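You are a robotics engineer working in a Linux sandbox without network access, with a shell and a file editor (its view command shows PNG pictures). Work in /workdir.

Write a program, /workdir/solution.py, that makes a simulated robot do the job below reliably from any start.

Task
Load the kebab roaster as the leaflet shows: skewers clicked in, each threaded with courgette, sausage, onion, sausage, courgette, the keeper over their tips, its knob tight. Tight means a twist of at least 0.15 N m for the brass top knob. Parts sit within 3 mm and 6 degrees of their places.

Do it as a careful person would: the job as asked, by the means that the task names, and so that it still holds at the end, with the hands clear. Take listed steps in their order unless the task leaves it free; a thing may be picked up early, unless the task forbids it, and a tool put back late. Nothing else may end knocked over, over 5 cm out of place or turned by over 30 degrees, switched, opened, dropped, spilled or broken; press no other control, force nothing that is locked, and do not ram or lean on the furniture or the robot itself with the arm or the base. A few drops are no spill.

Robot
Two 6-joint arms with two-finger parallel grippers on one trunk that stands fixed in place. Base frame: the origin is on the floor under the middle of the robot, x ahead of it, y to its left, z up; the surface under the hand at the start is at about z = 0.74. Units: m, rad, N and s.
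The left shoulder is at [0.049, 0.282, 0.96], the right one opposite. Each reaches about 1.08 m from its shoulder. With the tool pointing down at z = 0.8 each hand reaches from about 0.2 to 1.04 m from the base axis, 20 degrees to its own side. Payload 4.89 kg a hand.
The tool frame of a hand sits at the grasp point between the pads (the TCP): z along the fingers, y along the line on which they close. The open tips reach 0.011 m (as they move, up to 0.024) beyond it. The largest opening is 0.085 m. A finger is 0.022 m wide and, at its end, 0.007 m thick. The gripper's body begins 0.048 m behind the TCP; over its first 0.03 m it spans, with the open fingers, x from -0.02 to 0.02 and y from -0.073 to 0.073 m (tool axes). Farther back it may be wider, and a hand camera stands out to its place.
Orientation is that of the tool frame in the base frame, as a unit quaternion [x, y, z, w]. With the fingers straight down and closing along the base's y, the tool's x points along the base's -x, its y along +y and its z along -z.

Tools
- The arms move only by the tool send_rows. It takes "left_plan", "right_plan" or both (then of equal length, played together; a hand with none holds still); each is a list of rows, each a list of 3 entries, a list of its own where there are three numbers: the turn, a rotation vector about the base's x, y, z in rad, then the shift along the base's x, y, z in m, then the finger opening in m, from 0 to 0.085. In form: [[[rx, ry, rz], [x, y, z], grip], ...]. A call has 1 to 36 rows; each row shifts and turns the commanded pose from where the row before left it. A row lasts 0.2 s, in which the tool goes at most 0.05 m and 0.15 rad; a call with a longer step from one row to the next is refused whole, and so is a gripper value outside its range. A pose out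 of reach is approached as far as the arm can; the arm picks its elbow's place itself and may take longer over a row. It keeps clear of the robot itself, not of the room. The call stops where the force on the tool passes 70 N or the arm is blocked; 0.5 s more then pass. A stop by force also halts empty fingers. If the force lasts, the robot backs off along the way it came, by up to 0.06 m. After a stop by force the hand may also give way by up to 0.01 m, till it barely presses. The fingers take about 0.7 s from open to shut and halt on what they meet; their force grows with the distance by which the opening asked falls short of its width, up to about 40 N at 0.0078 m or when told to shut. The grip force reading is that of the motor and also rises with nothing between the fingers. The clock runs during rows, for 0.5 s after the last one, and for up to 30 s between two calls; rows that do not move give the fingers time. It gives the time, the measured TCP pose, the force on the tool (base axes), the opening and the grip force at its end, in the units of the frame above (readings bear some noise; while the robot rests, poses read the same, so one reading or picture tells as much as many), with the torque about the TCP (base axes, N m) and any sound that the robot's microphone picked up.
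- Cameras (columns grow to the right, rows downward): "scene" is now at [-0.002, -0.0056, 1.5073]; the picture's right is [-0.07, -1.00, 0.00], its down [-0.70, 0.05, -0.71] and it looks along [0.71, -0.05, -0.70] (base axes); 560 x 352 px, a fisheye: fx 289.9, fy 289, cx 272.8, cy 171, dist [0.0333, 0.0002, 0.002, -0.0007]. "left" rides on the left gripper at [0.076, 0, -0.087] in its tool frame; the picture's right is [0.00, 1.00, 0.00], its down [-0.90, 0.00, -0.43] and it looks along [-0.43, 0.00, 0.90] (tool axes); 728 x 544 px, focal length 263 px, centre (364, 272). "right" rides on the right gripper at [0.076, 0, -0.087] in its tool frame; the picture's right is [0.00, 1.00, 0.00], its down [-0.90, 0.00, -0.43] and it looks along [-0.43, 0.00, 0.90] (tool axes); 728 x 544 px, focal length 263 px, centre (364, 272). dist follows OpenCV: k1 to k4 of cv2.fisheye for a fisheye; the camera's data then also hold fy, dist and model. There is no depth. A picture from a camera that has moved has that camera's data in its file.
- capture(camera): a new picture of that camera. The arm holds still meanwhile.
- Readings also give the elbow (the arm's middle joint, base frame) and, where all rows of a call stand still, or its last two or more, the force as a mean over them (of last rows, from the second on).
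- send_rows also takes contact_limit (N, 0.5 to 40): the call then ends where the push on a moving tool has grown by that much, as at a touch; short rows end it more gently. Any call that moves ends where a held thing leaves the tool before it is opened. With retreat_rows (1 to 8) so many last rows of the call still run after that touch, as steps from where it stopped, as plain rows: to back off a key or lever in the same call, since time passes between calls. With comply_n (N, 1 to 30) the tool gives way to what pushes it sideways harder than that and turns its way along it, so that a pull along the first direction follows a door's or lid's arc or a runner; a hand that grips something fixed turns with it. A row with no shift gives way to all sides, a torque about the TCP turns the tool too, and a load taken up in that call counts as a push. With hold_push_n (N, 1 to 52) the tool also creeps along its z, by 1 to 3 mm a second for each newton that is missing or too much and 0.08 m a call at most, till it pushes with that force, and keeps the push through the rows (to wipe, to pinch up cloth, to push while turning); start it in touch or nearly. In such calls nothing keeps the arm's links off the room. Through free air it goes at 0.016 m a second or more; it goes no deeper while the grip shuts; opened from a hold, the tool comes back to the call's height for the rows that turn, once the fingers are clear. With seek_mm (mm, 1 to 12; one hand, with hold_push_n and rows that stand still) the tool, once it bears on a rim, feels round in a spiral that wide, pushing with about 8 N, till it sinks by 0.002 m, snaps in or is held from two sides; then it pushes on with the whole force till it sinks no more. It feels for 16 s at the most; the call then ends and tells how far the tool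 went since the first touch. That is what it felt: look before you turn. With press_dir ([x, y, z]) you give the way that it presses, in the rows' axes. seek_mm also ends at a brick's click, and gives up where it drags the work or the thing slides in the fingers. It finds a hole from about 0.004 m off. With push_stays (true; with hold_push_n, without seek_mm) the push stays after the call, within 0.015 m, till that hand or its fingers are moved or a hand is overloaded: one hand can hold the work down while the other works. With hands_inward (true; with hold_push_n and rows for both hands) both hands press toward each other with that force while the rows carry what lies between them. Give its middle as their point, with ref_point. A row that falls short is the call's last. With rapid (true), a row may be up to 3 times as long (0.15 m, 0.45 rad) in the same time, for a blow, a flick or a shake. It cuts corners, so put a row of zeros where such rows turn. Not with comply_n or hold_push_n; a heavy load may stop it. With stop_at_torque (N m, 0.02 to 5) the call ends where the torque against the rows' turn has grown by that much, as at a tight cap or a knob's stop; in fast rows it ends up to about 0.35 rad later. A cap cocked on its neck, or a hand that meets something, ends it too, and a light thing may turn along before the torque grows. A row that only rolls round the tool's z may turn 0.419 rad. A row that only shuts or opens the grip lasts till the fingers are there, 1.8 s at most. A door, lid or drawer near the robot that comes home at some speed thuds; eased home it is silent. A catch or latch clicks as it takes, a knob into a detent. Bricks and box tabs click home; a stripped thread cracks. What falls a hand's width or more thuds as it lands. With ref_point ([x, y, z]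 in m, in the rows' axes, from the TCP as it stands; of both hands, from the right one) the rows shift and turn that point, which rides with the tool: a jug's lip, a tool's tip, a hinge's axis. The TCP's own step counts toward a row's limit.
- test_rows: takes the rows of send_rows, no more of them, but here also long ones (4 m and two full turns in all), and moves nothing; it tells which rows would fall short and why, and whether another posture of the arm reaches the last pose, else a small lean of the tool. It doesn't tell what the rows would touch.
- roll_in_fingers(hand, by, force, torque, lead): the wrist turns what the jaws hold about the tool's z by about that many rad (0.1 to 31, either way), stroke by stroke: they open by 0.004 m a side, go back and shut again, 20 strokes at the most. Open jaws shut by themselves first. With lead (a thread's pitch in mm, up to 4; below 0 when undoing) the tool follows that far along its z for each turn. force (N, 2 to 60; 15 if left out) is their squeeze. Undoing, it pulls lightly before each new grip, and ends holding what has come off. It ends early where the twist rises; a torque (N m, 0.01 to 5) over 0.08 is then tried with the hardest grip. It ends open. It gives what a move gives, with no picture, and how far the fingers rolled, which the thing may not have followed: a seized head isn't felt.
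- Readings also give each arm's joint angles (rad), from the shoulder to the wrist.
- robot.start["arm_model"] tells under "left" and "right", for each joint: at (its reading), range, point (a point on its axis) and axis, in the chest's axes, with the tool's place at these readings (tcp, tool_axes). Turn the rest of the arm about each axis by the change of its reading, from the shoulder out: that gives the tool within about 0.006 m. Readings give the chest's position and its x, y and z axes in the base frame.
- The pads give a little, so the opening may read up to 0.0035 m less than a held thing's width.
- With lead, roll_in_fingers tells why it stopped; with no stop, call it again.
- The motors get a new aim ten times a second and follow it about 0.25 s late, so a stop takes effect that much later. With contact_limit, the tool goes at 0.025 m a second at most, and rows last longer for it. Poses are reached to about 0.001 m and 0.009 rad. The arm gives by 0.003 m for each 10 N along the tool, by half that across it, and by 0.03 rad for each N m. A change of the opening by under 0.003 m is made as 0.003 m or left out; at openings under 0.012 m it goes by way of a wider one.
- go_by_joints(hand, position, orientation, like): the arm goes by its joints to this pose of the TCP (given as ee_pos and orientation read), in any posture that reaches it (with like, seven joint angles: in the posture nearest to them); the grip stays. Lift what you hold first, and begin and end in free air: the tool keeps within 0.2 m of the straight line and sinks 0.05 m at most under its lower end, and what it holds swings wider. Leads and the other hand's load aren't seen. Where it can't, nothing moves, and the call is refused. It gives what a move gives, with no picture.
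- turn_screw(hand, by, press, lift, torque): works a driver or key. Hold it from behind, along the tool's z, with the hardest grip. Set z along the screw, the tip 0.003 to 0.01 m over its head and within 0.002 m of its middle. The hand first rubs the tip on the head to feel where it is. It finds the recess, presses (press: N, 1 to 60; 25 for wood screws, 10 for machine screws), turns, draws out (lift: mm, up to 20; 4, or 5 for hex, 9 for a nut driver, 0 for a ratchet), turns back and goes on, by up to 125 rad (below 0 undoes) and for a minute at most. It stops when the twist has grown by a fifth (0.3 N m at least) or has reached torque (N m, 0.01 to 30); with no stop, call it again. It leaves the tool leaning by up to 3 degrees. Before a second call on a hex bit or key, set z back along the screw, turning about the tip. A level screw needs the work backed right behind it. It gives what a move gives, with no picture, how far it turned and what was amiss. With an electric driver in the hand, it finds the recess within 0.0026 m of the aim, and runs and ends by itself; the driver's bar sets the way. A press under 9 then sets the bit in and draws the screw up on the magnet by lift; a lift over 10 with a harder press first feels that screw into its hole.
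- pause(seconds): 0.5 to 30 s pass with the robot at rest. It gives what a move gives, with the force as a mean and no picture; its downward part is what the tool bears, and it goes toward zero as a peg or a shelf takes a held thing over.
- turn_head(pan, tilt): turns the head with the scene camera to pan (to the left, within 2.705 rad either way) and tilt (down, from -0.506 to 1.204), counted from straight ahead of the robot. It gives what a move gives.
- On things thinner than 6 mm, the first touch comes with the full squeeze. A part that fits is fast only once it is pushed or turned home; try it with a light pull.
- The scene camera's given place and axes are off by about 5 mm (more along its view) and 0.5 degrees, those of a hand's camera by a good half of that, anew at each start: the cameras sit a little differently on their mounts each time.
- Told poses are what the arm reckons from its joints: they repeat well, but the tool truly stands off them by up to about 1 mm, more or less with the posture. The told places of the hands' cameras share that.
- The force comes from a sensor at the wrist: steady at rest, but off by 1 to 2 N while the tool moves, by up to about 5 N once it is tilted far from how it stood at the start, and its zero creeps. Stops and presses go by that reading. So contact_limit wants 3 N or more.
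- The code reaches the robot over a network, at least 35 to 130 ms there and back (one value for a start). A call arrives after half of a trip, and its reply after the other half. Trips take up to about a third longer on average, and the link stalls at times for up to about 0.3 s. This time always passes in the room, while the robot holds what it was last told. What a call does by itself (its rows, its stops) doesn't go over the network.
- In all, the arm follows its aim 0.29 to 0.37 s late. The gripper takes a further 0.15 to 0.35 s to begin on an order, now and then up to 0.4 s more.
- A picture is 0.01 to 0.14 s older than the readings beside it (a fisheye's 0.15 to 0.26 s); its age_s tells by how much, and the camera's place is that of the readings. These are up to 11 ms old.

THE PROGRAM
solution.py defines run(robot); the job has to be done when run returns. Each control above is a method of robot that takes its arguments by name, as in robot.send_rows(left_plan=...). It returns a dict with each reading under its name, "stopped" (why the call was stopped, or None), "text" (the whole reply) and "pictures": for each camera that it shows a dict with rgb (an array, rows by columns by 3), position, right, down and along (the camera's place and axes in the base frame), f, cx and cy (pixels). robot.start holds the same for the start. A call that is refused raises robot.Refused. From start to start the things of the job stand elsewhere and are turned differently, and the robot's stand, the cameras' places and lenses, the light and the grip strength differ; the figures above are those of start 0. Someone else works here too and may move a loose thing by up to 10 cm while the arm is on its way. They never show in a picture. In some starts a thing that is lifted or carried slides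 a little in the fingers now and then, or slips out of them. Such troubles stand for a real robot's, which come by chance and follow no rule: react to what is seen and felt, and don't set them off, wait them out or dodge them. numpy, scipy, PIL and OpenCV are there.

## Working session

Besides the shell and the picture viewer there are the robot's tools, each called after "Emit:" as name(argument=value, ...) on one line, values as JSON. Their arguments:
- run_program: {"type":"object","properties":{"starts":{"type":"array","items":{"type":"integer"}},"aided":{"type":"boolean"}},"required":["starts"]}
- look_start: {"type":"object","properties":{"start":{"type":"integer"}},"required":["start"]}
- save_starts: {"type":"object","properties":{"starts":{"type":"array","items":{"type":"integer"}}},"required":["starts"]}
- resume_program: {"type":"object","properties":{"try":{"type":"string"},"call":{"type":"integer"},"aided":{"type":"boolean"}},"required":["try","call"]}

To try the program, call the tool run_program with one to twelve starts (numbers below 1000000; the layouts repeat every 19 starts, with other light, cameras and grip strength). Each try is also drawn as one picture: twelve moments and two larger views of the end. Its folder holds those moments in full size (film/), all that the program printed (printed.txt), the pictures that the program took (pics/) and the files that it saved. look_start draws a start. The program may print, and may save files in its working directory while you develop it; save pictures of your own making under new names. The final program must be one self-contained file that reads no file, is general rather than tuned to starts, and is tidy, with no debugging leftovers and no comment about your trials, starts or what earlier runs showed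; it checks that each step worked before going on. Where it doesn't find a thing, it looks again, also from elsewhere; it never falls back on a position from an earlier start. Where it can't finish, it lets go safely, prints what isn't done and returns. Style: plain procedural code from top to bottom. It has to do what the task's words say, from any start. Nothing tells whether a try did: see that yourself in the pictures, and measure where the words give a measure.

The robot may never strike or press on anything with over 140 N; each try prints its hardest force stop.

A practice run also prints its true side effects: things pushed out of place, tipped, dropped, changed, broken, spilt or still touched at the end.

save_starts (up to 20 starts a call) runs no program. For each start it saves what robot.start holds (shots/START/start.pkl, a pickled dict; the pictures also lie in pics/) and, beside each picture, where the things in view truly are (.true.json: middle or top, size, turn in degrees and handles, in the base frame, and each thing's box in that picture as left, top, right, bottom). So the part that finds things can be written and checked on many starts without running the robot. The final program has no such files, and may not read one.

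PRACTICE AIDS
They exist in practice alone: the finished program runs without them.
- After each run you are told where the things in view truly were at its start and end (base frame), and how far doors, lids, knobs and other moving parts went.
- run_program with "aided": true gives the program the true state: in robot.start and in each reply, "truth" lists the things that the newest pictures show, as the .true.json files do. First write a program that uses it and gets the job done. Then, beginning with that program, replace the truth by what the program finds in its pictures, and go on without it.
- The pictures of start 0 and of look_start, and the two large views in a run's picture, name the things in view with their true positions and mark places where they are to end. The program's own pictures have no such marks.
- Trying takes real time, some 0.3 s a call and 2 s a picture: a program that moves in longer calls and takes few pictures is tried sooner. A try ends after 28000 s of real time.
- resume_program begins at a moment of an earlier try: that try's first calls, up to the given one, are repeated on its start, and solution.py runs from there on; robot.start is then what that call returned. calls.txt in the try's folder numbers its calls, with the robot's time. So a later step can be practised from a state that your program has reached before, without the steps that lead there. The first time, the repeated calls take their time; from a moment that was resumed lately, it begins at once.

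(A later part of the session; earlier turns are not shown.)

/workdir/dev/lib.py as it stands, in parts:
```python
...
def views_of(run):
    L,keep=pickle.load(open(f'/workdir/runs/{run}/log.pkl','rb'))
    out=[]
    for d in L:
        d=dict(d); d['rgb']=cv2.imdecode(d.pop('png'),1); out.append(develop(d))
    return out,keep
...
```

View /workdir/v/a.png

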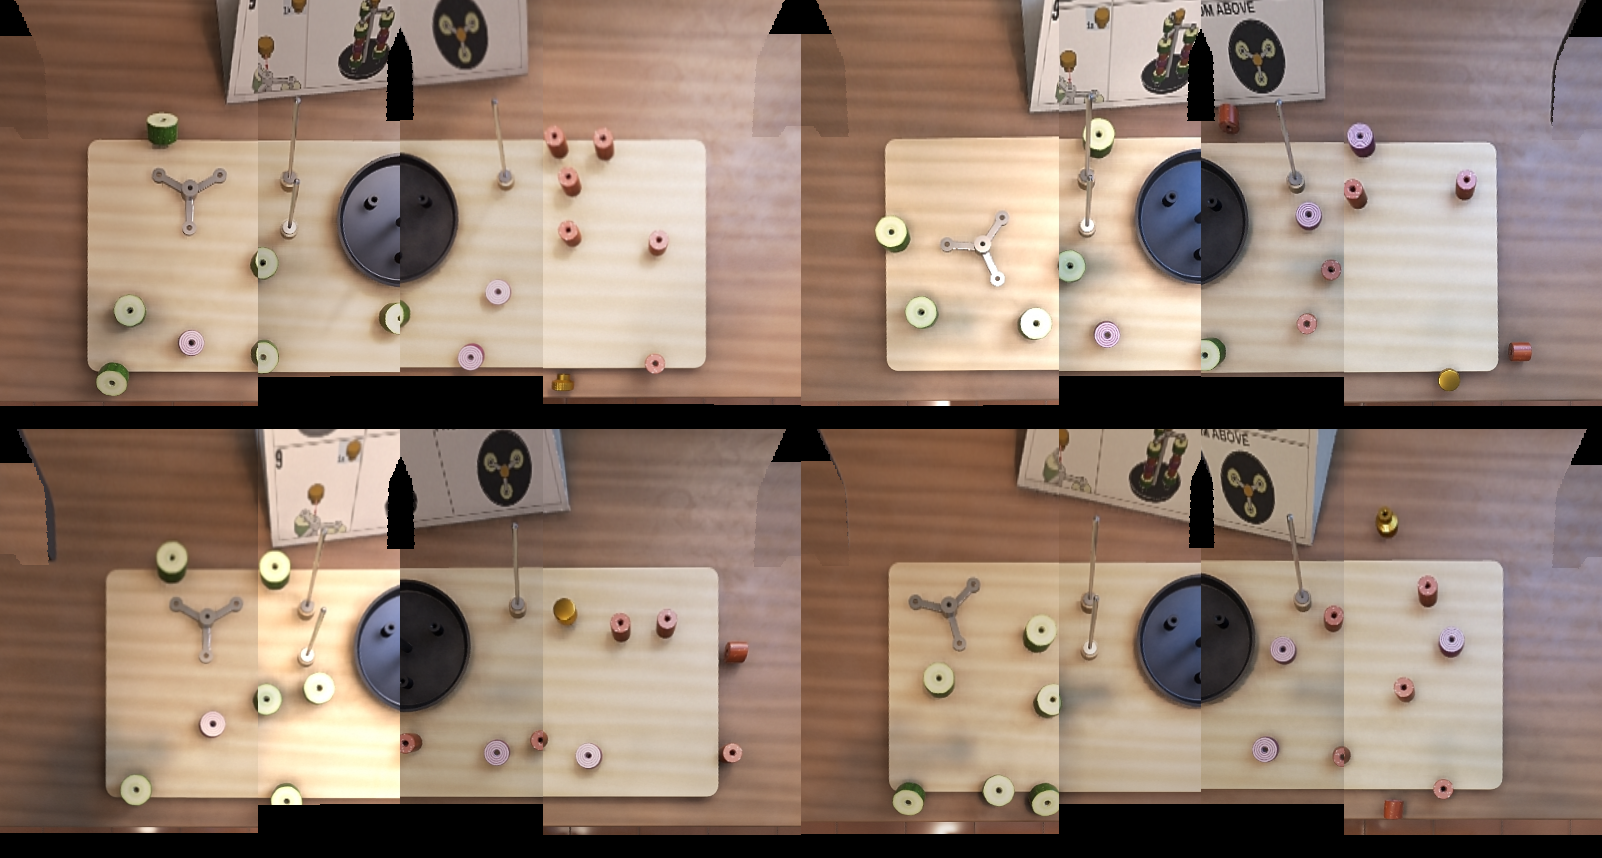

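View /workdir/v/b.png

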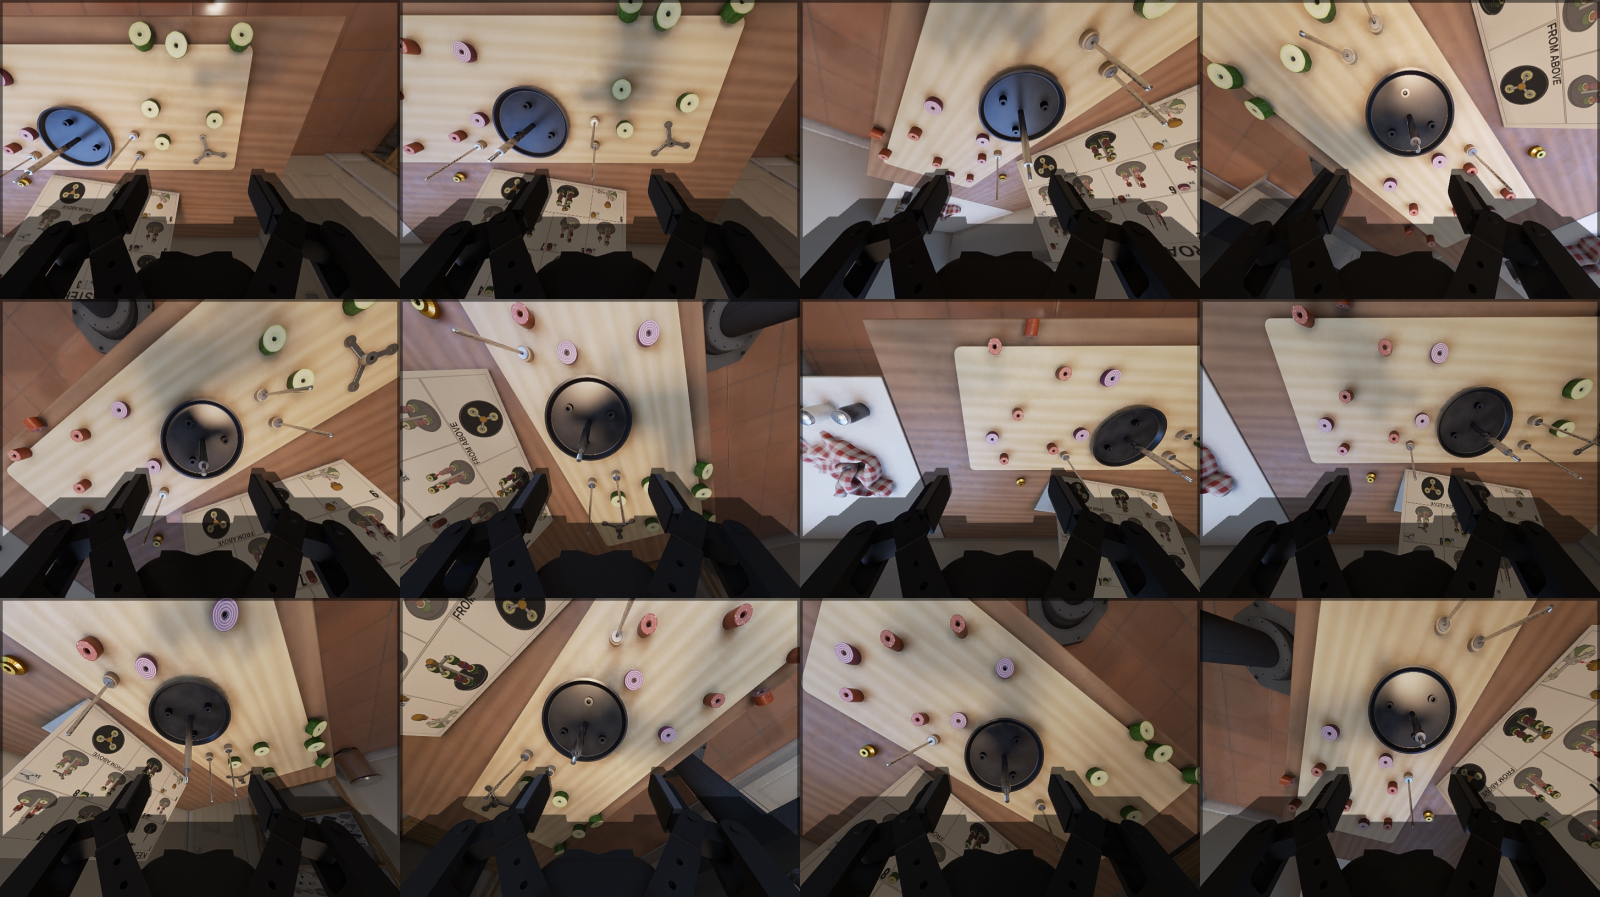

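```bash
cd /workdir; ls -la . src dev runs | head -120; cat src/p1_core.py
```

```text
.:
total 52
drwxr-xr-x  9 agent agent  4096 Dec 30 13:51 .
drwxr-xr-x 22 root  root   4096 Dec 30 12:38 ..
drwxr-xr-x  2 agent agent  4096 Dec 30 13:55 dev
drwxr-xr-x  2 agent agent  4096 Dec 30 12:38 pics
drwxr-xr-x 17 agent agent  4096 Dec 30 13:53 runs
drwxr-xr-x 21 agent agent  4096 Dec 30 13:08 shots
-rw-r--r--  1 agent agent 14645 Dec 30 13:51 solution.py
drwxr-xr-x  2 agent agent  4096 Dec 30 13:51 src
drwxr-xr-x  3 agent agent  4096 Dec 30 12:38 start0
drwxr-xr-x  2 agent agent  4096 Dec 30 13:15 v

dev:
total 354060
drwxr-xr-x 2 agent agent      4096 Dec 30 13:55 .
drwxr-xr-x 9 agent agent      4096 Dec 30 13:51 ..
-rw-r--r-- 1 agent agent 101008657 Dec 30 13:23 L0.pkl
-rw-r--r-- 1 agent agent      2639 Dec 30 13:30 base.py
-rw-r--r-- 1 agent agent      2117 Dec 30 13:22 cal0.py
-rw-r--r-- 1 agent agent  65363189 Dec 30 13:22 cal_003_start0_cam.pkl
-rw-r--r-- 1 agent agent  65363155 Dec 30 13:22 cal_003_start0_ee.pkl
-rw-r--r-- 1 agent agent  65363189 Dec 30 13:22 cal_003_start19_cam.pkl
-rw-r--r-- 1 agent agent  65363155 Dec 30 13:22 cal_003_start19_ee.pkl
-rw-r--r-- 1 agent agent       785 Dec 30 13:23 dim0.py
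-rw-r--r-- 1 agent agent      2152 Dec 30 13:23 dim1.py
-rw-r--r-- 1 agent agent      1049 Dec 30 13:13 e1.py
-rw-r--r-- 1 agent agent       827 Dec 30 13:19 e2.py
-rw-r--r-- 1 agent agent      2345 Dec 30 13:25 e3.py
-rw-r--r-- 1 agent agent      2011 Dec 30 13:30 e4.py
-rw-r--r-- 1 agent agent       456 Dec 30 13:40 e5.py
-rw-r--r-- 1 agent agent       420 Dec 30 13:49 e6.py
-rw-r--r-- 1 agent agent       743 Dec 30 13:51 e7.py
-rw-r--r-- 1 agent agent      2659 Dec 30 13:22 fit0.py
-rw-r--r-- 1 agent agent       922 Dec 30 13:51 hook.py
-rw-r--r-- 1 agent agent       721 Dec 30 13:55 lib.py
-rw-r--r-- 1 agent agent      1013 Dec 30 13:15 mont.py
-rw-r--r-- 1 agent agent      1481 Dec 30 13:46 reach0.py
-rw-r--r-- 1 agent agent      2239 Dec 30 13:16 tools.py

runs:
total 68
drwxr-xr-x 17 agent agent 4096 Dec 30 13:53 .
drwxr-xr-x  9 agent agent 4096 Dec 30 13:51 ..
drwxr-xr-x  4 agent agent 4096 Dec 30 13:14 002_start0
drwxr-xr-x  4 agent agent 4096 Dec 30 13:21 003_start0
drwxr-xr-x  4 agent agent 4096 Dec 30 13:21 003_start19
drwxr-xr-x  4 agent agent 4096 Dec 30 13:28 004_start0
drwxr-xr-x  4 agent agent 4096 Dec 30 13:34 005_start0
drwxr-xr-x  3 agent agent 4096 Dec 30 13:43 006_start0
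drwxr-xr-x  4 agent agent 4096 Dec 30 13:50 007_start0
drwxr-xr-x  4 agent agent 4096 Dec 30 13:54 008_start1
drwxr-xr-x  4 agent agent 4096 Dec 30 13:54 008_start13
drwxr-xr-x  4 agent agent 4096 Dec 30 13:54 008_start14
drwxr-xr-x  4 agent agent 4096 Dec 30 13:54 008_start17
drwxr-xr-x  4 agent agent 4096 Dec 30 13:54 008_start2
drwxr-xr-x  4 agent agent 4096 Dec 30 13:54 008_start3
drwxr-xr-x  4 agent agent 4096 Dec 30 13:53 008_start4
drwxr-xr-x  4 agent agent 4096 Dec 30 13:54 008_start8

src:
total 24
drwxr-xr-x 2 agent agent  4096 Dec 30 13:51 .
drwxr-xr-x 9 agent agent  4096 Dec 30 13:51 ..
-rw-r--r-- 1 agent agent 12980 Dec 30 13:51 p1_core.py
"""Load the kebab roaster: skewers, five layers of food, keeper, knob.

The hand cameras are calibrated on the roaster and the fingers. Each part is found by fitting its
outline to the edges in the pictures, looked at again in the hand, and set in place under a force guard.
"""
import cv2
import numpy as np
from scipy.spatial.transform import Rotation

UP = np.array([0.0, 0.0, 1.0])
SIDE = {"left": 1, "right": -1}
OTHER = {"left": "right", "right": "left"}

# The arms and hands (m).
SHOULDER = {hand: np.array([0.06, 0.42 * side, 0.96]) for hand, side in SIDE.items()}
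UPPER_ARM, FOREARM, ARM_OFFSET, WRIST_LINK, TOOL_LENGTH = 0.425, 0.392, 0.134, 0.1, 0.242
WIDE = 0.085
PALM = 0.045
CAMERA_PLACE = np.array([0.076, 0.0, -0.087])
CAMERA_AXES = np.array([[0, -0.90286, -0.42993], [1, 0, 0], [0, -0.42993, 0.90286]])

# What is known of the robot and the room; filled in as the job goes on.
state = {}


class Failed(Exception):
    """A step did not work."""


# ---------------------------------------------------------------- geometry

def unit(v):
    v = np.asarray(v, float)
    return v / np.maximum(np.linalg.norm(v, axis=-1, keepdims=True), 1e-12)


def turn(vector):
    return Rotation.from_rotvec(vector).as_matrix()


def heading(angle):
    return np.array([np.cos(angle), np.sin(angle), 0.0])


def bearing(v):
    return np.arctan2(v[1], v[0])


def wrap(angle, period=2 * np.pi):
    return (angle + period / 2) % period - period / 2


def at_height(p, z):
    return np.array([p[0], p[1], z])


def gap(p, q):
    """Distance in plan."""
    return np.hypot(p[0] - q[0], p[1] - q[1])


def lean_of(axis):
    """The rotation vector that tips the vertical onto the axis."""
    return unit(np.cross(UP, axis)) * np.arccos(np.clip(axis[2], -1, 1))


def tool_axes(yaw=0.0, lean=(0, 0, 0)):
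    """Fingers down, turned by yaw (the camera looks that way), then tipped by lean."""
    return turn(lean) @ turn(yaw * UP) @ np.diag([-1.0, 1.0, -1.0])


def pitched(yaw, pitch):
    """Fingers tipped by pitch toward the way that the camera looks."""
    return tool_axes(yaw, -pitch * heading(yaw + np.pi / 2))


def yaw_and_lean(R):
    lean = lean_of(-R[:, 2])
    return bearing(-turn(-lean) @ R[:, 0]), lean


def compose(a, b):
    """Poses are pairs of a place and a rotation matrix."""
    return a[0] + a[1] @ b[0], a[1] @ b[1]


def invert(a):
    return -a[1].T @ a[0], a[1].T


def shifted(pose, by):
    return pose[0] + by, pose[1]


# ---------------------------------------------------------------- the arm's shape and reach

def finger_reach(opening):
    """How far the fingertips stand beyond the TCP; they swing on parallel links."""
    return 0.024 - 0.057 + np.sqrt(0.057 ** 2 - (opening / 2 - 0.006) ** 2)


def hand_boxes(opening, closed=None):
    """The hand as boxes (low and high corners, tool axes), swept from one opening to the other."""
    closed = opening if closed is None else closed
    a, b, tip = closed / 2, opening / 2, finger_reach(closed)
    knuckle = tip - 0.038
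    boxes = [[-0.02, -0.043, -0.1, 0.02, 0.043, -PALM], [-0.04, -0.04, -0.2, 0.04, 0.04, -0.095],
             [-0.058, -0.02, -0.127, -0.03, 0.02, -0.08], [0.062, -0.018, -0.12, 0.101, 0.018, -0.08],
             [0.03, -0.018, -0.127, 0.07, 0.018, -0.1]]
    for box in ([-0.011, a, knuckle, 0.011, b + 0.0075, tip],
                [-0.011, a, knuckle, 0.011, b + 0.014, tip - 0.005],
                [-0.017, a, knuckle - 0.016, 0.017, b + 0.034, knuckle],
                [-0.02, min(a, 0.016), -0.095, 0.02, 0.077, knuckle - 0.014]):
        boxes += [box, [box[0], -box[4], box[2], box[3], -box[1], box[5]]]
    return np.reshape(boxes, (-1, 2, 3))


def box_corners(boxes):
    picks = np.array([[i, j, k] for i in (0, 1) for j in (0, 1) for k in (0, 1)])
    return boxes[:, picks, [0, 1, 2]]


def arm_points(hand, pose):
    """Points along the forearm and wrist, or None where the arm can't take the pose."""
    p, R = pose
    wrist = p - TOOL_LENGTH * R[:, 2]
    out = wrist - SHOULDER[hand]
    if gap(wrist, SHOULDER[hand]) < 0.25:
        return None
    plane = bearing(out) + SIDE[hand] * np.arcsin(ARM_OFFSET / np.hypot(out[0], out[1]))
    ahead, across = heading(plane), heading(plane + np.pi / 2)
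    link = np.cross(R[:, 2], across)
    if np.linalg.norm(link) < 0.3:
        return None
    link = unit(link)
    bend = wrist - WRIST_LINK * link
    span = np.array([(bend - SHOULDER[hand]) @ ahead, bend[2] - SHOULDER[hand][2]])
    length = np.linalg.norm(span)
    roll = np.arctan2(R[:, 1] @ link, -R[:, 0] @ link)
    if not 0.2 < length < UPPER_ARM + FOREARM - 0.005 or abs(roll) > 2.9:
        return None
    rise = bearing(span) + np.arccos((length ** 2 + UPPER_ARM ** 2 - FOREARM ** 2) / (2 * length * UPPER_ARM))
    elbow = SHOULDER[hand] + UPPER_ARM * (np.cos(rise) * ahead + np.sin(rise) * UP)
    end = bend + SIDE[hand] * ARM_OFFSET * across
    return np.vstack([np.linspace(elbow, end, 6), np.linspace(end, bend, 3)[1:], wrist, wrist - 0.03 * R[:, 2]])


def within_reach(hand, pose):
    """The pose, drawn toward the shoulder as far as need be."""
    toward = unit(at_height(SHOULDER[hand] - pose[0], 0))
    for back in np.arange(0, 0.4, 0.01):
        if arm_points(hand, shifted(pose, (back - 0.005) * toward)) is not None:
            return shifted(pose, back * toward)
    return pose


# ---------------------------------------------------------------- moving

def read_pose(hand):
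    reply = state["reply"]
    return np.array(reply[hand + "_ee_pos"]), Rotation.from_quat(reply[hand + "_orientation"]).as_matrix()


def tool_pose(hand):
    """The tool's pose, squared with the place of its camera at the last picture."""
    return shifted(read_pose(hand), state["bias"][hand])


def force(hand):
    return np.array(state["reply"][hand + "_wrist_force"])


def opening(hand):
    return state["reply"][hand + "_opening"]


def between(a, b, step=0.04, angle=0.13):
    """Poses from a to b, turning the way round that doesn't pass the wrist's stop."""
    (yaw0, lean0), (yaw1, lean1) = yaw_and_lean(a[1]), yaw_and_lean(b[1])
    if abs(wrap(yaw1 - yaw0)) < 0.3:
        yaw1 = yaw0 + wrap(yaw1 - yaw0)
    swing = abs(yaw1 - yaw0) + np.linalg.norm(lean1 - lean0)
    count = int(np.ceil(max(np.linalg.norm(b[0] - a[0]) / step, swing / angle, 1) - 1e-6))
    return [(a[0] + t * (b[0] - a[0]), tool_axes(yaw0 + t * (yaw1 - yaw0), lean0 + t * (lean1 - lean0)))
            for t in np.arange(1, count + 1) / count]


def send(hand, poses, **options):
    """Play the poses as rows. Tells whether they were played to the end."""
    for first in range(0, len(poses), 36):
        rows = []
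        for p, R in poses[first:first + 36]:
            p0, R0 = state["aim"][hand]
            rows.append([Rotation.from_matrix(R @ R0.T).as_rotvec().tolist(), (p - p0).tolist(), state["grip"][hand]])
            state["aim"][hand] = p, R
        reply = state["reply"] = state["robot"].send_rows(**{hand + "_plan": rows}, **options)
        state["heard"] += [line for line in reply["text"].splitlines() if line.startswith("heard")]
        cut_short = bool(reply["stopped"]) or "out of reach" in reply["text"]
        if cut_short or "hold_push_n" in options:
            state["aim"][hand] = read_pose(hand)
            return not cut_short
    return True


def move(hand, *stations, step=0.04, angle=0.13, **options):
    """Move through the stations in straight lines. Tells whether the tool got there."""
    poses = [state["aim"][hand]]
    for station in stations:
        poses += between(poses[-1], station, step, angle)
    return send(hand, poses[1:], **options)


def move_by(hand, shift, **options):
    return move(hand, shifted(state["aim"][hand], shift), **options)


def rest(hand, rows=2, **options):
    return send(hand, [state["aim"][hand]] * rows, **options)


def set_grip(hand, width):
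    state["grip"][hand] = float(np.clip(width, 0, WIDE))
    rest(hand, 1)


def settle(hand, pose, point=np.zeros(3), tolerance=0.0006):
    """Bring a point that rides with the tool to where it is in the given pose, by the readings."""
    target = pose[0] + pose[1] @ point
    aim = shifted(pose, -state["bias"][hand])
    for attempt in range(4):
        if not move(hand, aim, step=0.015, angle=0.08):
            return False
        p, R = tool_pose(hand)
        error = target - p - R @ point
        if np.linalg.norm(error * [1, 1, 0.5]) < tolerance:
            break
        aim = shifted(aim, (0.8 if attempt == 0 else 0.6) * error)
    return True


# ---------------------------------------------------------------- cameras

def look(hand):
    """A view from a hand's camera."""
    picture = state["robot"].capture(camera=hand)["pictures"][hand]
    R = np.column_stack([picture["right"], picture["down"], picture["along"]]) @ CAMERA_AXES.T
    tool = picture["position"] - R @ CAMERA_PLACE, R
    state["bias"][hand] = tool[0] - read_pose(hand)[0]
    view = dict(hand=hand, rgb=picture["rgb"], tool=tool, opening=opening(hand), f=picture["f"],
                middle=np.array([picture["cx"], picture["cy"]]) - 0.5)
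    return develop(mounted(view, state["mount"][hand]))


def mounted(view, error):
    """The view with its camera's pose, given the shift and turn of the camera on its mount."""
    eye, axes = compose(view["tool"], (CAMERA_PLACE + error[:3], turn(error[3:6]) @ CAMERA_AXES))
    return dict(view, eye=eye, axes=axes)


def develop(view):
    """Add the smoothed picture and the mask of what the hand leaves free."""
    free = np.ones(view["rgb"].shape[:2], np.uint8)
    boxes = hand_boxes(view["opening"])
    p, R = view["tool"]
    for corners in box_corners(boxes[[0, *range(5, len(boxes))]]):
        cv2.fillConvexPoly(free, cv2.convexHull(project(view, p + corners @ R.T).round().astype(np.int32)), 0)
    free[:3] = free[-3:] = free[:, :3] = free[:, -3:] = 0
    return dict(view, image=cv2.GaussianBlur(view["rgb"].astype(np.float32), (0, 0), 0.7),
                free=cv2.erode(free, np.ones((5, 5), np.uint8)))


def project(view, points):
    local = (points - view["eye"]) @ view["axes"]
    return view["middle"] + view["f"] * local[..., :2] / np.maximum(local[..., 2:], 1e-3)


def on_level(view, pixels, z):
    """Where the rays through the pixels meet the height z."""
    flat = (np.asarray(pixels) - view["middle"]) / view["f"]
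    rays = flat @ view["axes"][:, :2].T + view["axes"][:, 2]
    return view["eye"] + rays * (z - view["eye"][2]) / np.minimum(rays[..., 2:], -1e-3)


def sample(image, pixels, how=cv2.INTER_LINEAR):
    """The image's values at the pixels (any array of them); zero outside the image."""
    flat = np.clip(np.reshape(pixels, (-1, 2)), -9, 9999).astype(np.float32)
    padded = np.resize(flat, ((len(flat) + 999) // 1000, 1000, 2))
    values = cv2.remap(image, padded, None, how).reshape(-1, *image.shape[2:])
    return values[:len(flat)].reshape(*np.shape(pixels)[:-1], *image.shape[2:])


def is_free(view, pixels):
    return sample(view["free"], pixels, cv2.INTER_NEAREST) > 0


def plan_grid(middle, half, cell, z):
    """A level grid of points, rows along x and columns along y."""
    x, y = np.meshgrid(np.arange(-half[0], half[0], cell), np.arange(-half[1], half[1], cell), indexing="ij")
    return np.stack([middle[0] + x, middle[1] + y, np.full_like(x, z)], -1)


def begin(robot):
    state.update(robot=robot, reply=robot.start, heard=[], grip={hand: WIDE for hand in SIDE},
                 bias={hand: np.zeros(3) for hand in SIDE}, mount={hand: np.zeros(6) for hand in SIDE})
    state["aim"] = {hand: read_pose(hand) for hand in SIDE}


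def parking(hand):
    return np.array([0.42, 0.47 * SIDE[hand], 1.06]), tool_axes()


def spot_roaster():
    """The roaster's rough place: a dark disc on a light ground, in the scene camera's picture."""
    grid = plan_grid((0.75, 0), (0.4, 0.5), 0.004, 0.765)
    radius = np.linalg.norm(plan_grid((0, 0), (0.108, 0.11), 0.004, 0), axis=2)
    around, inside = (radius > 0.092) & (radius < 0.105), (radius > 0.05) & (radius < 0.083)
    for pan, tilt in ((0, 0.78), (0.3, 0.7), (-0.3, 0.7)):
        state["reply"] = state["robot"].turn_head(pan=pan, tilt=tilt)
        state["robot"].pause(seconds=0.5)
        picture = state["robot"].capture(camera="scene")["pictures"]["scene"]
        local = (grid - picture["position"]) @ np.column_stack([picture["right"], picture["down"], picture["along"]])
        off_axis = np.arccos(unit(local)[..., 2:])
        bent = off_axis * np.polyval([*picture["dist"][::-1], 1], off_axis ** 2)
        pixels = unit(local[..., :2]) * bent * [picture["f"], picture["fy"]] + [picture["cx"], picture["cy"]]
        light = np.log(sample(picture["rgb"], pixels).mean(2) + 30)
        score = cv2.filter2D(light, -1, around / around.sum() - inside / inside.sum())
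        if score.max() > 0.5:
            return grid[np.unravel_index(score.argmax(), score.shape)]
    raise Failed("the roaster was not found")
```

```bash
cd /workdir; cat dev/lib.py; cat dev/fit0.py; cat dev/e7.py; cat dev/hook.py
```

```text
import sys, pickle, glob, json, time
sys.path.insert(0,'/workdir/dev')
from tools import zoom, sheet
from PIL import Image, ImageDraw
for _f in sorted(glob.glob('/workdir/src/p*.py')): exec(compile(open(_f).read(),_f,'exec'))
np.set_printoptions(precision=4, suppress=True, linewidth=200)
def views_of(run):
    L,keep=pickle.load(open(f'/workdir/runs/{run}/log.pkl','rb'))
    out=[]
    for d in L:
        d=dict(d); d['rgb']=cv2.imdecode(d.pop('png'),1); out.append(develop(d))
    return out,keep
def truth(i):
    T={}
    for c in ['scene','left','right']:
        for t in json.load(open(f'/workdir/shots/{i%19}/pics/000_{c}.true.json'))['things']: T[(t['name'],tuple(t['centre']))]=t
    return list(T.values())
import numpy as np, cv2, pickle
from scipy.spatial.transform import Rotation as Rot
from tools import *
UP=np.array([0,0,1.])
def unit(v): v=np.asarray(v,float); return v/np.linalg.norm(v,axis=-1,keepdims=True)
def basis(a):
    e=unit(np.cross(a,[0.31,0.94,0.11])); return e,np.cross(a,e)
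def ring(c,a,r,n=40):
    e,f=basis(a); t=np.arange(n)[:,None]*2*np.pi/n
    out=np.cos(t)*e+np.sin(t)*f
    return c+r*out, np.cross(a,out), out
def flanks(eye,c,a,r,lo,hi,n=6):
    d=eye-c; d=d-a*(d@a); L=np.linalg.norm(d); e=d/L; f=np.cross(a,e); k=min(r/L,0.999)
    s=np.linspace(lo,hi,n)[:,None]
    P=np.vstack([c+r*(k*e+sg*np.sqrt(1-k*k)*f)+s*a for sg in (1,-1)])
    return P, np.repeat([a,-a],n,0)
def prep(c):
    c['img']=cv2.GaussianBlur(c['rgb'].astype(np.float32),(0,0),0.7); return c
def sample(img,uv):
    uv=uv.astype(np.float32)
    return cv2.remap(img,uv[...,0],uv[...,1],cv2.INTER_CUBIC,borderMode=cv2.BORDER_REPLICATE)
def find_edges(img,uv,nrm,reach):
    s=np.arange(-reach-1,reach+1.01,0.5); tan=nrm[:,::-1]*[1,-1]
    prof=sum(sample(img,uv[:,None]+s[None,:,None]*nrm[:,None]+k*tan[:,None]) for k in (-1,0,1))/3
    g=np.linalg.norm(prof[:,2:]-prof[:,:-2],axis=2); s=s[1:-1]
    peak=(g[:,1:-1]>=g[:,:-2])&(g[:,1:-1]>=g[:,2:])
    sc=np.where(peak,g[:,1:-1]*np.exp(-0.5*(s[1:-1]/reach)**2),0)
    i=sc.argmax(1)+1; j=np.arange(len(uv))
    a,b,c=g[j,i-1],g[j,i],g[j,i+1]
    off=s[i]+0.25*(a-c)/np.minimum(a-2*b+c,-1e-6)
    return off, np.where(sc.max(1)>0,b,0)
def fit(outline,x0,sigma,reaches,mean=None,show=False):
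    x=np.array(x0,float); sigma=np.array(sigma,float); mean=x.copy() if mean is None else mean
    for reach in reaches:
        base=outline(x); N=[];R=[];W=[];UV=[]
        for c,P,T,ok in base:
            uv=proj(c,P); t=unit(proj(c,P+1e-4*T)-uv); n=t[:,::-1]*[1,-1]
            ok=ok&(uv[:,0]>3)&(uv[:,0]<724)&(uv[:,1]>3)&(uv[:,1]<540)
            off,g=find_edges(c['img'],uv,n,reach)
            N.append(n);R.append(off);W.append(ok*g**2/(g**2+10**2));UV.append(uv)
        n=np.vstack(N);r=np.concatenate(R);w=np.concatenate(W);uv=np.vstack(UV)
        J=np.zeros((len(r),len(x)))
        for k in range(len(x)):
            y=x.copy(); y[k]+=1e-5
            J[:,k]=((np.vstack([proj(c,P) for c,P,T,ok in outline(y)])-uv)*n).sum(1)/1e-5
        r=np.where(w>0,r,0); d=np.zeros(len(x)); s=max(reach/3,0.4)
        for it in range(6):
            ww=w/(1+((r-J@d)/s)**2)/s**2/4
            H=J.T@(J*ww[:,None])+np.diag(1/sigma**2)
            d=np.linalg.solve(H,J.T@(ww*r)+(mean-x)/sigma**2)
        x+=d
    res=r-J@d
    return x,dict(res=res,w=w,cov=np.linalg.inv(H),split=np.cumsum([len(a) for a in R])[:-1])
def run(robot):
    begin(robot)
    for hand in SIDE:
        move(hand, parking(hand))
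    C = spot_roaster(); print('C', C)
    for hand, s in SIDE.items():
        stations = [(C + [-0.1, 0.33 * s, 0.26], pitched(0, 0.12)), (C + [-0.04, 0.17 * s, 0.25], pitched(0, 0.05))]
        for yaw, pitch, off in ((-0.9 * s, 0.45, 0.1), (-2.3 * s, 0, 0.03), (-0.6 * s, -0.15, 0.02), (1.2 * s, 0, 0.03)):
            stations.append((at_height(C, 0.97) + off * unit(at_height(SHOULDER[hand] - C, 0)), pitched(yaw, pitch)))
        for st in stations:
            st = within_reach(hand, st)
            ok = move(hand, st); rest(hand); look(hand)
            if not ok: print(hand, 'short', state['reply']['text'])
        move(hand, parking(hand))


# ======== development hooks
import pickle, traceback
np.set_printoptions(precision=4, suppress=True, linewidth=200)
LOG = []
_look = look
def look(hand):
    v = _look(hand)
    import sys
    f = sys._getframe(1); names = []
    while f and len(names) < 4: names.append(f.f_code.co_name); f = f.f_back
    d = {k: v[k] for k in ('hand', 'tool', 'opening', 'f', 'middle', 'eye', 'axes')}
    d['png'] = cv2.imencode('.png', v['rgb'])[1]; d['tag'] = '<'.join(names); d['time'] = state['reply']['time_s']
    d['read'] = read_pose(hand); d['id'] = len(LOG); v['id'] = len(LOG)
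    LOG.append(d)
    return v
_run = run
def run(robot):
    try:
        _run(robot)
    except Exception:
        traceback.print_exc(file=__import__('sys').stdout)
    finally:
        keep = {k: v for k, v in state.items() if k in ('mount', 'roaster', 'board', 'leaflet', 'things')}
        pickle.dump((LOG, keep), open('log.pkl', 'wb'))
```

```bash
cd /workdir; rm -f dev/L0.pkl dev/cal_003*.pkl; cat dev/tools.py; cat > dev/t1.py <<'EOF'
exec(open('/workdir/dev/lib.py').read())
V,keep=views_of('008_start8')
ims=[Image.fromarray(V[i]['rgb']) for i in (0,1,2,3,6,7)]
W,H=728,544
S=Image.new('RGB',(W*2,H*3))
for k,im in enumerate(ims): S.paste(im,((k%2)*W,(k//2)*H))
S.save('/workdir/v/a.png')
EOF
python3 dev/t1.py
```

```text
import numpy as np, json, cv2
from PIL import Image, ImageDraw
np.set_printoptions(precision=4, suppress=True, linewidth=200)
def load(path):
    path=path.replace('.png','')
    d=json.load(open(path+'.json'))
    for k in ('position','right','down','along'): d[k]=np.array(d[k],float)
    d['rgb']=np.array(Image.open(path+'.png').convert('RGB'))
    return d
def proj(c,P):
    P=np.asarray(P,float)-c['position']; z=P@c['along']
    return np.stack([c['cx']+c['f']*(P@c['right'])/z, c['cy']+c['f']*(P@c['down'])/z],-1)
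def ray(c,uv):
    uv=np.asarray(uv,float)
    d=c['along']+((uv[...,0:1]-c['cx'])/c['f'])*c['right']+((uv[...,1:2]-c['cy'])/c['f'])*c['down']
    return d/np.linalg.norm(d,axis=-1,keepdims=True)
def onz(c,uv,z):
    d=ray(c,uv); return c['position']+d*((z-c['position'][2])/d[...,2:3])
def tri(obs):
    A=np.zeros((3,3));b=np.zeros(3)
    for c,uv in obs:
        d=ray(c,uv);M=np.eye(3)-np.outer(d,d);A+=M;b+=M@c['position']
    P=np.linalg.solve(A,b)
    return P,[np.round(proj(c,P)-uv,1) for c,uv in obs]
def zoom(c,centre,half,s,marks=None,grid=True):
    u,v=int(centre[0]),int(centre[1])
    im=Image.fromarray(c['rgb']).crop((u-half,v-half,u+half,v+half)).resize((2*half*s,2*half*s),Image.BICUBIC)
    D=ImageDraw.Draw(im)
    if grid:
        for k in range(((u-half)//10+1)*10,u+half,10): D.line([((k+.5-u+half)*s,0),((k+.5-u+half)*s,6)],fill=(255,0,0)); D.text(((k-u+half)*s-8,7),str(k),fill=(255,0,0))
        for k in range(((v-half)//10+1)*10,v+half,10): D.line([(0,(k+.5-v+half)*s),(6,(k+.5-v+half)*s)],fill=(255,0,0)); D.text((8,(k-v+half)*s-3),str(k),fill=(255,0,0))
    if marks is not None:
        for m in np.reshape(marks,(-1,2)):
            x,y=(m[0]+.5-u+half)*s,(m[1]+.5-v+half)*s; D.ellipse([x-1,y-1,x+1,y+1],fill=(0,255,255))
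    return im
def sheet(ims,cols,out='v/a.png'):
    ims=[Image.fromarray(i) if isinstance(i,np.ndarray) else i for i in ims]
    w=max(i.width for i in ims);h=max(i.height for i in ims)
    W=Image.new('RGB',(w*cols,h*((len(ims)+cols-1)//cols)))
    for j,im in enumerate(ims): W.paste(im,((j%cols)*w,(j//cols)*h))
    W.save(out)
def circ(c,r,n=48):
    a=np.linspace(0,2*np.pi,n,endpoint=False); return np.asarray(c)+r*np.stack([np.cos(a),np.sin(a),0*a],1)
```

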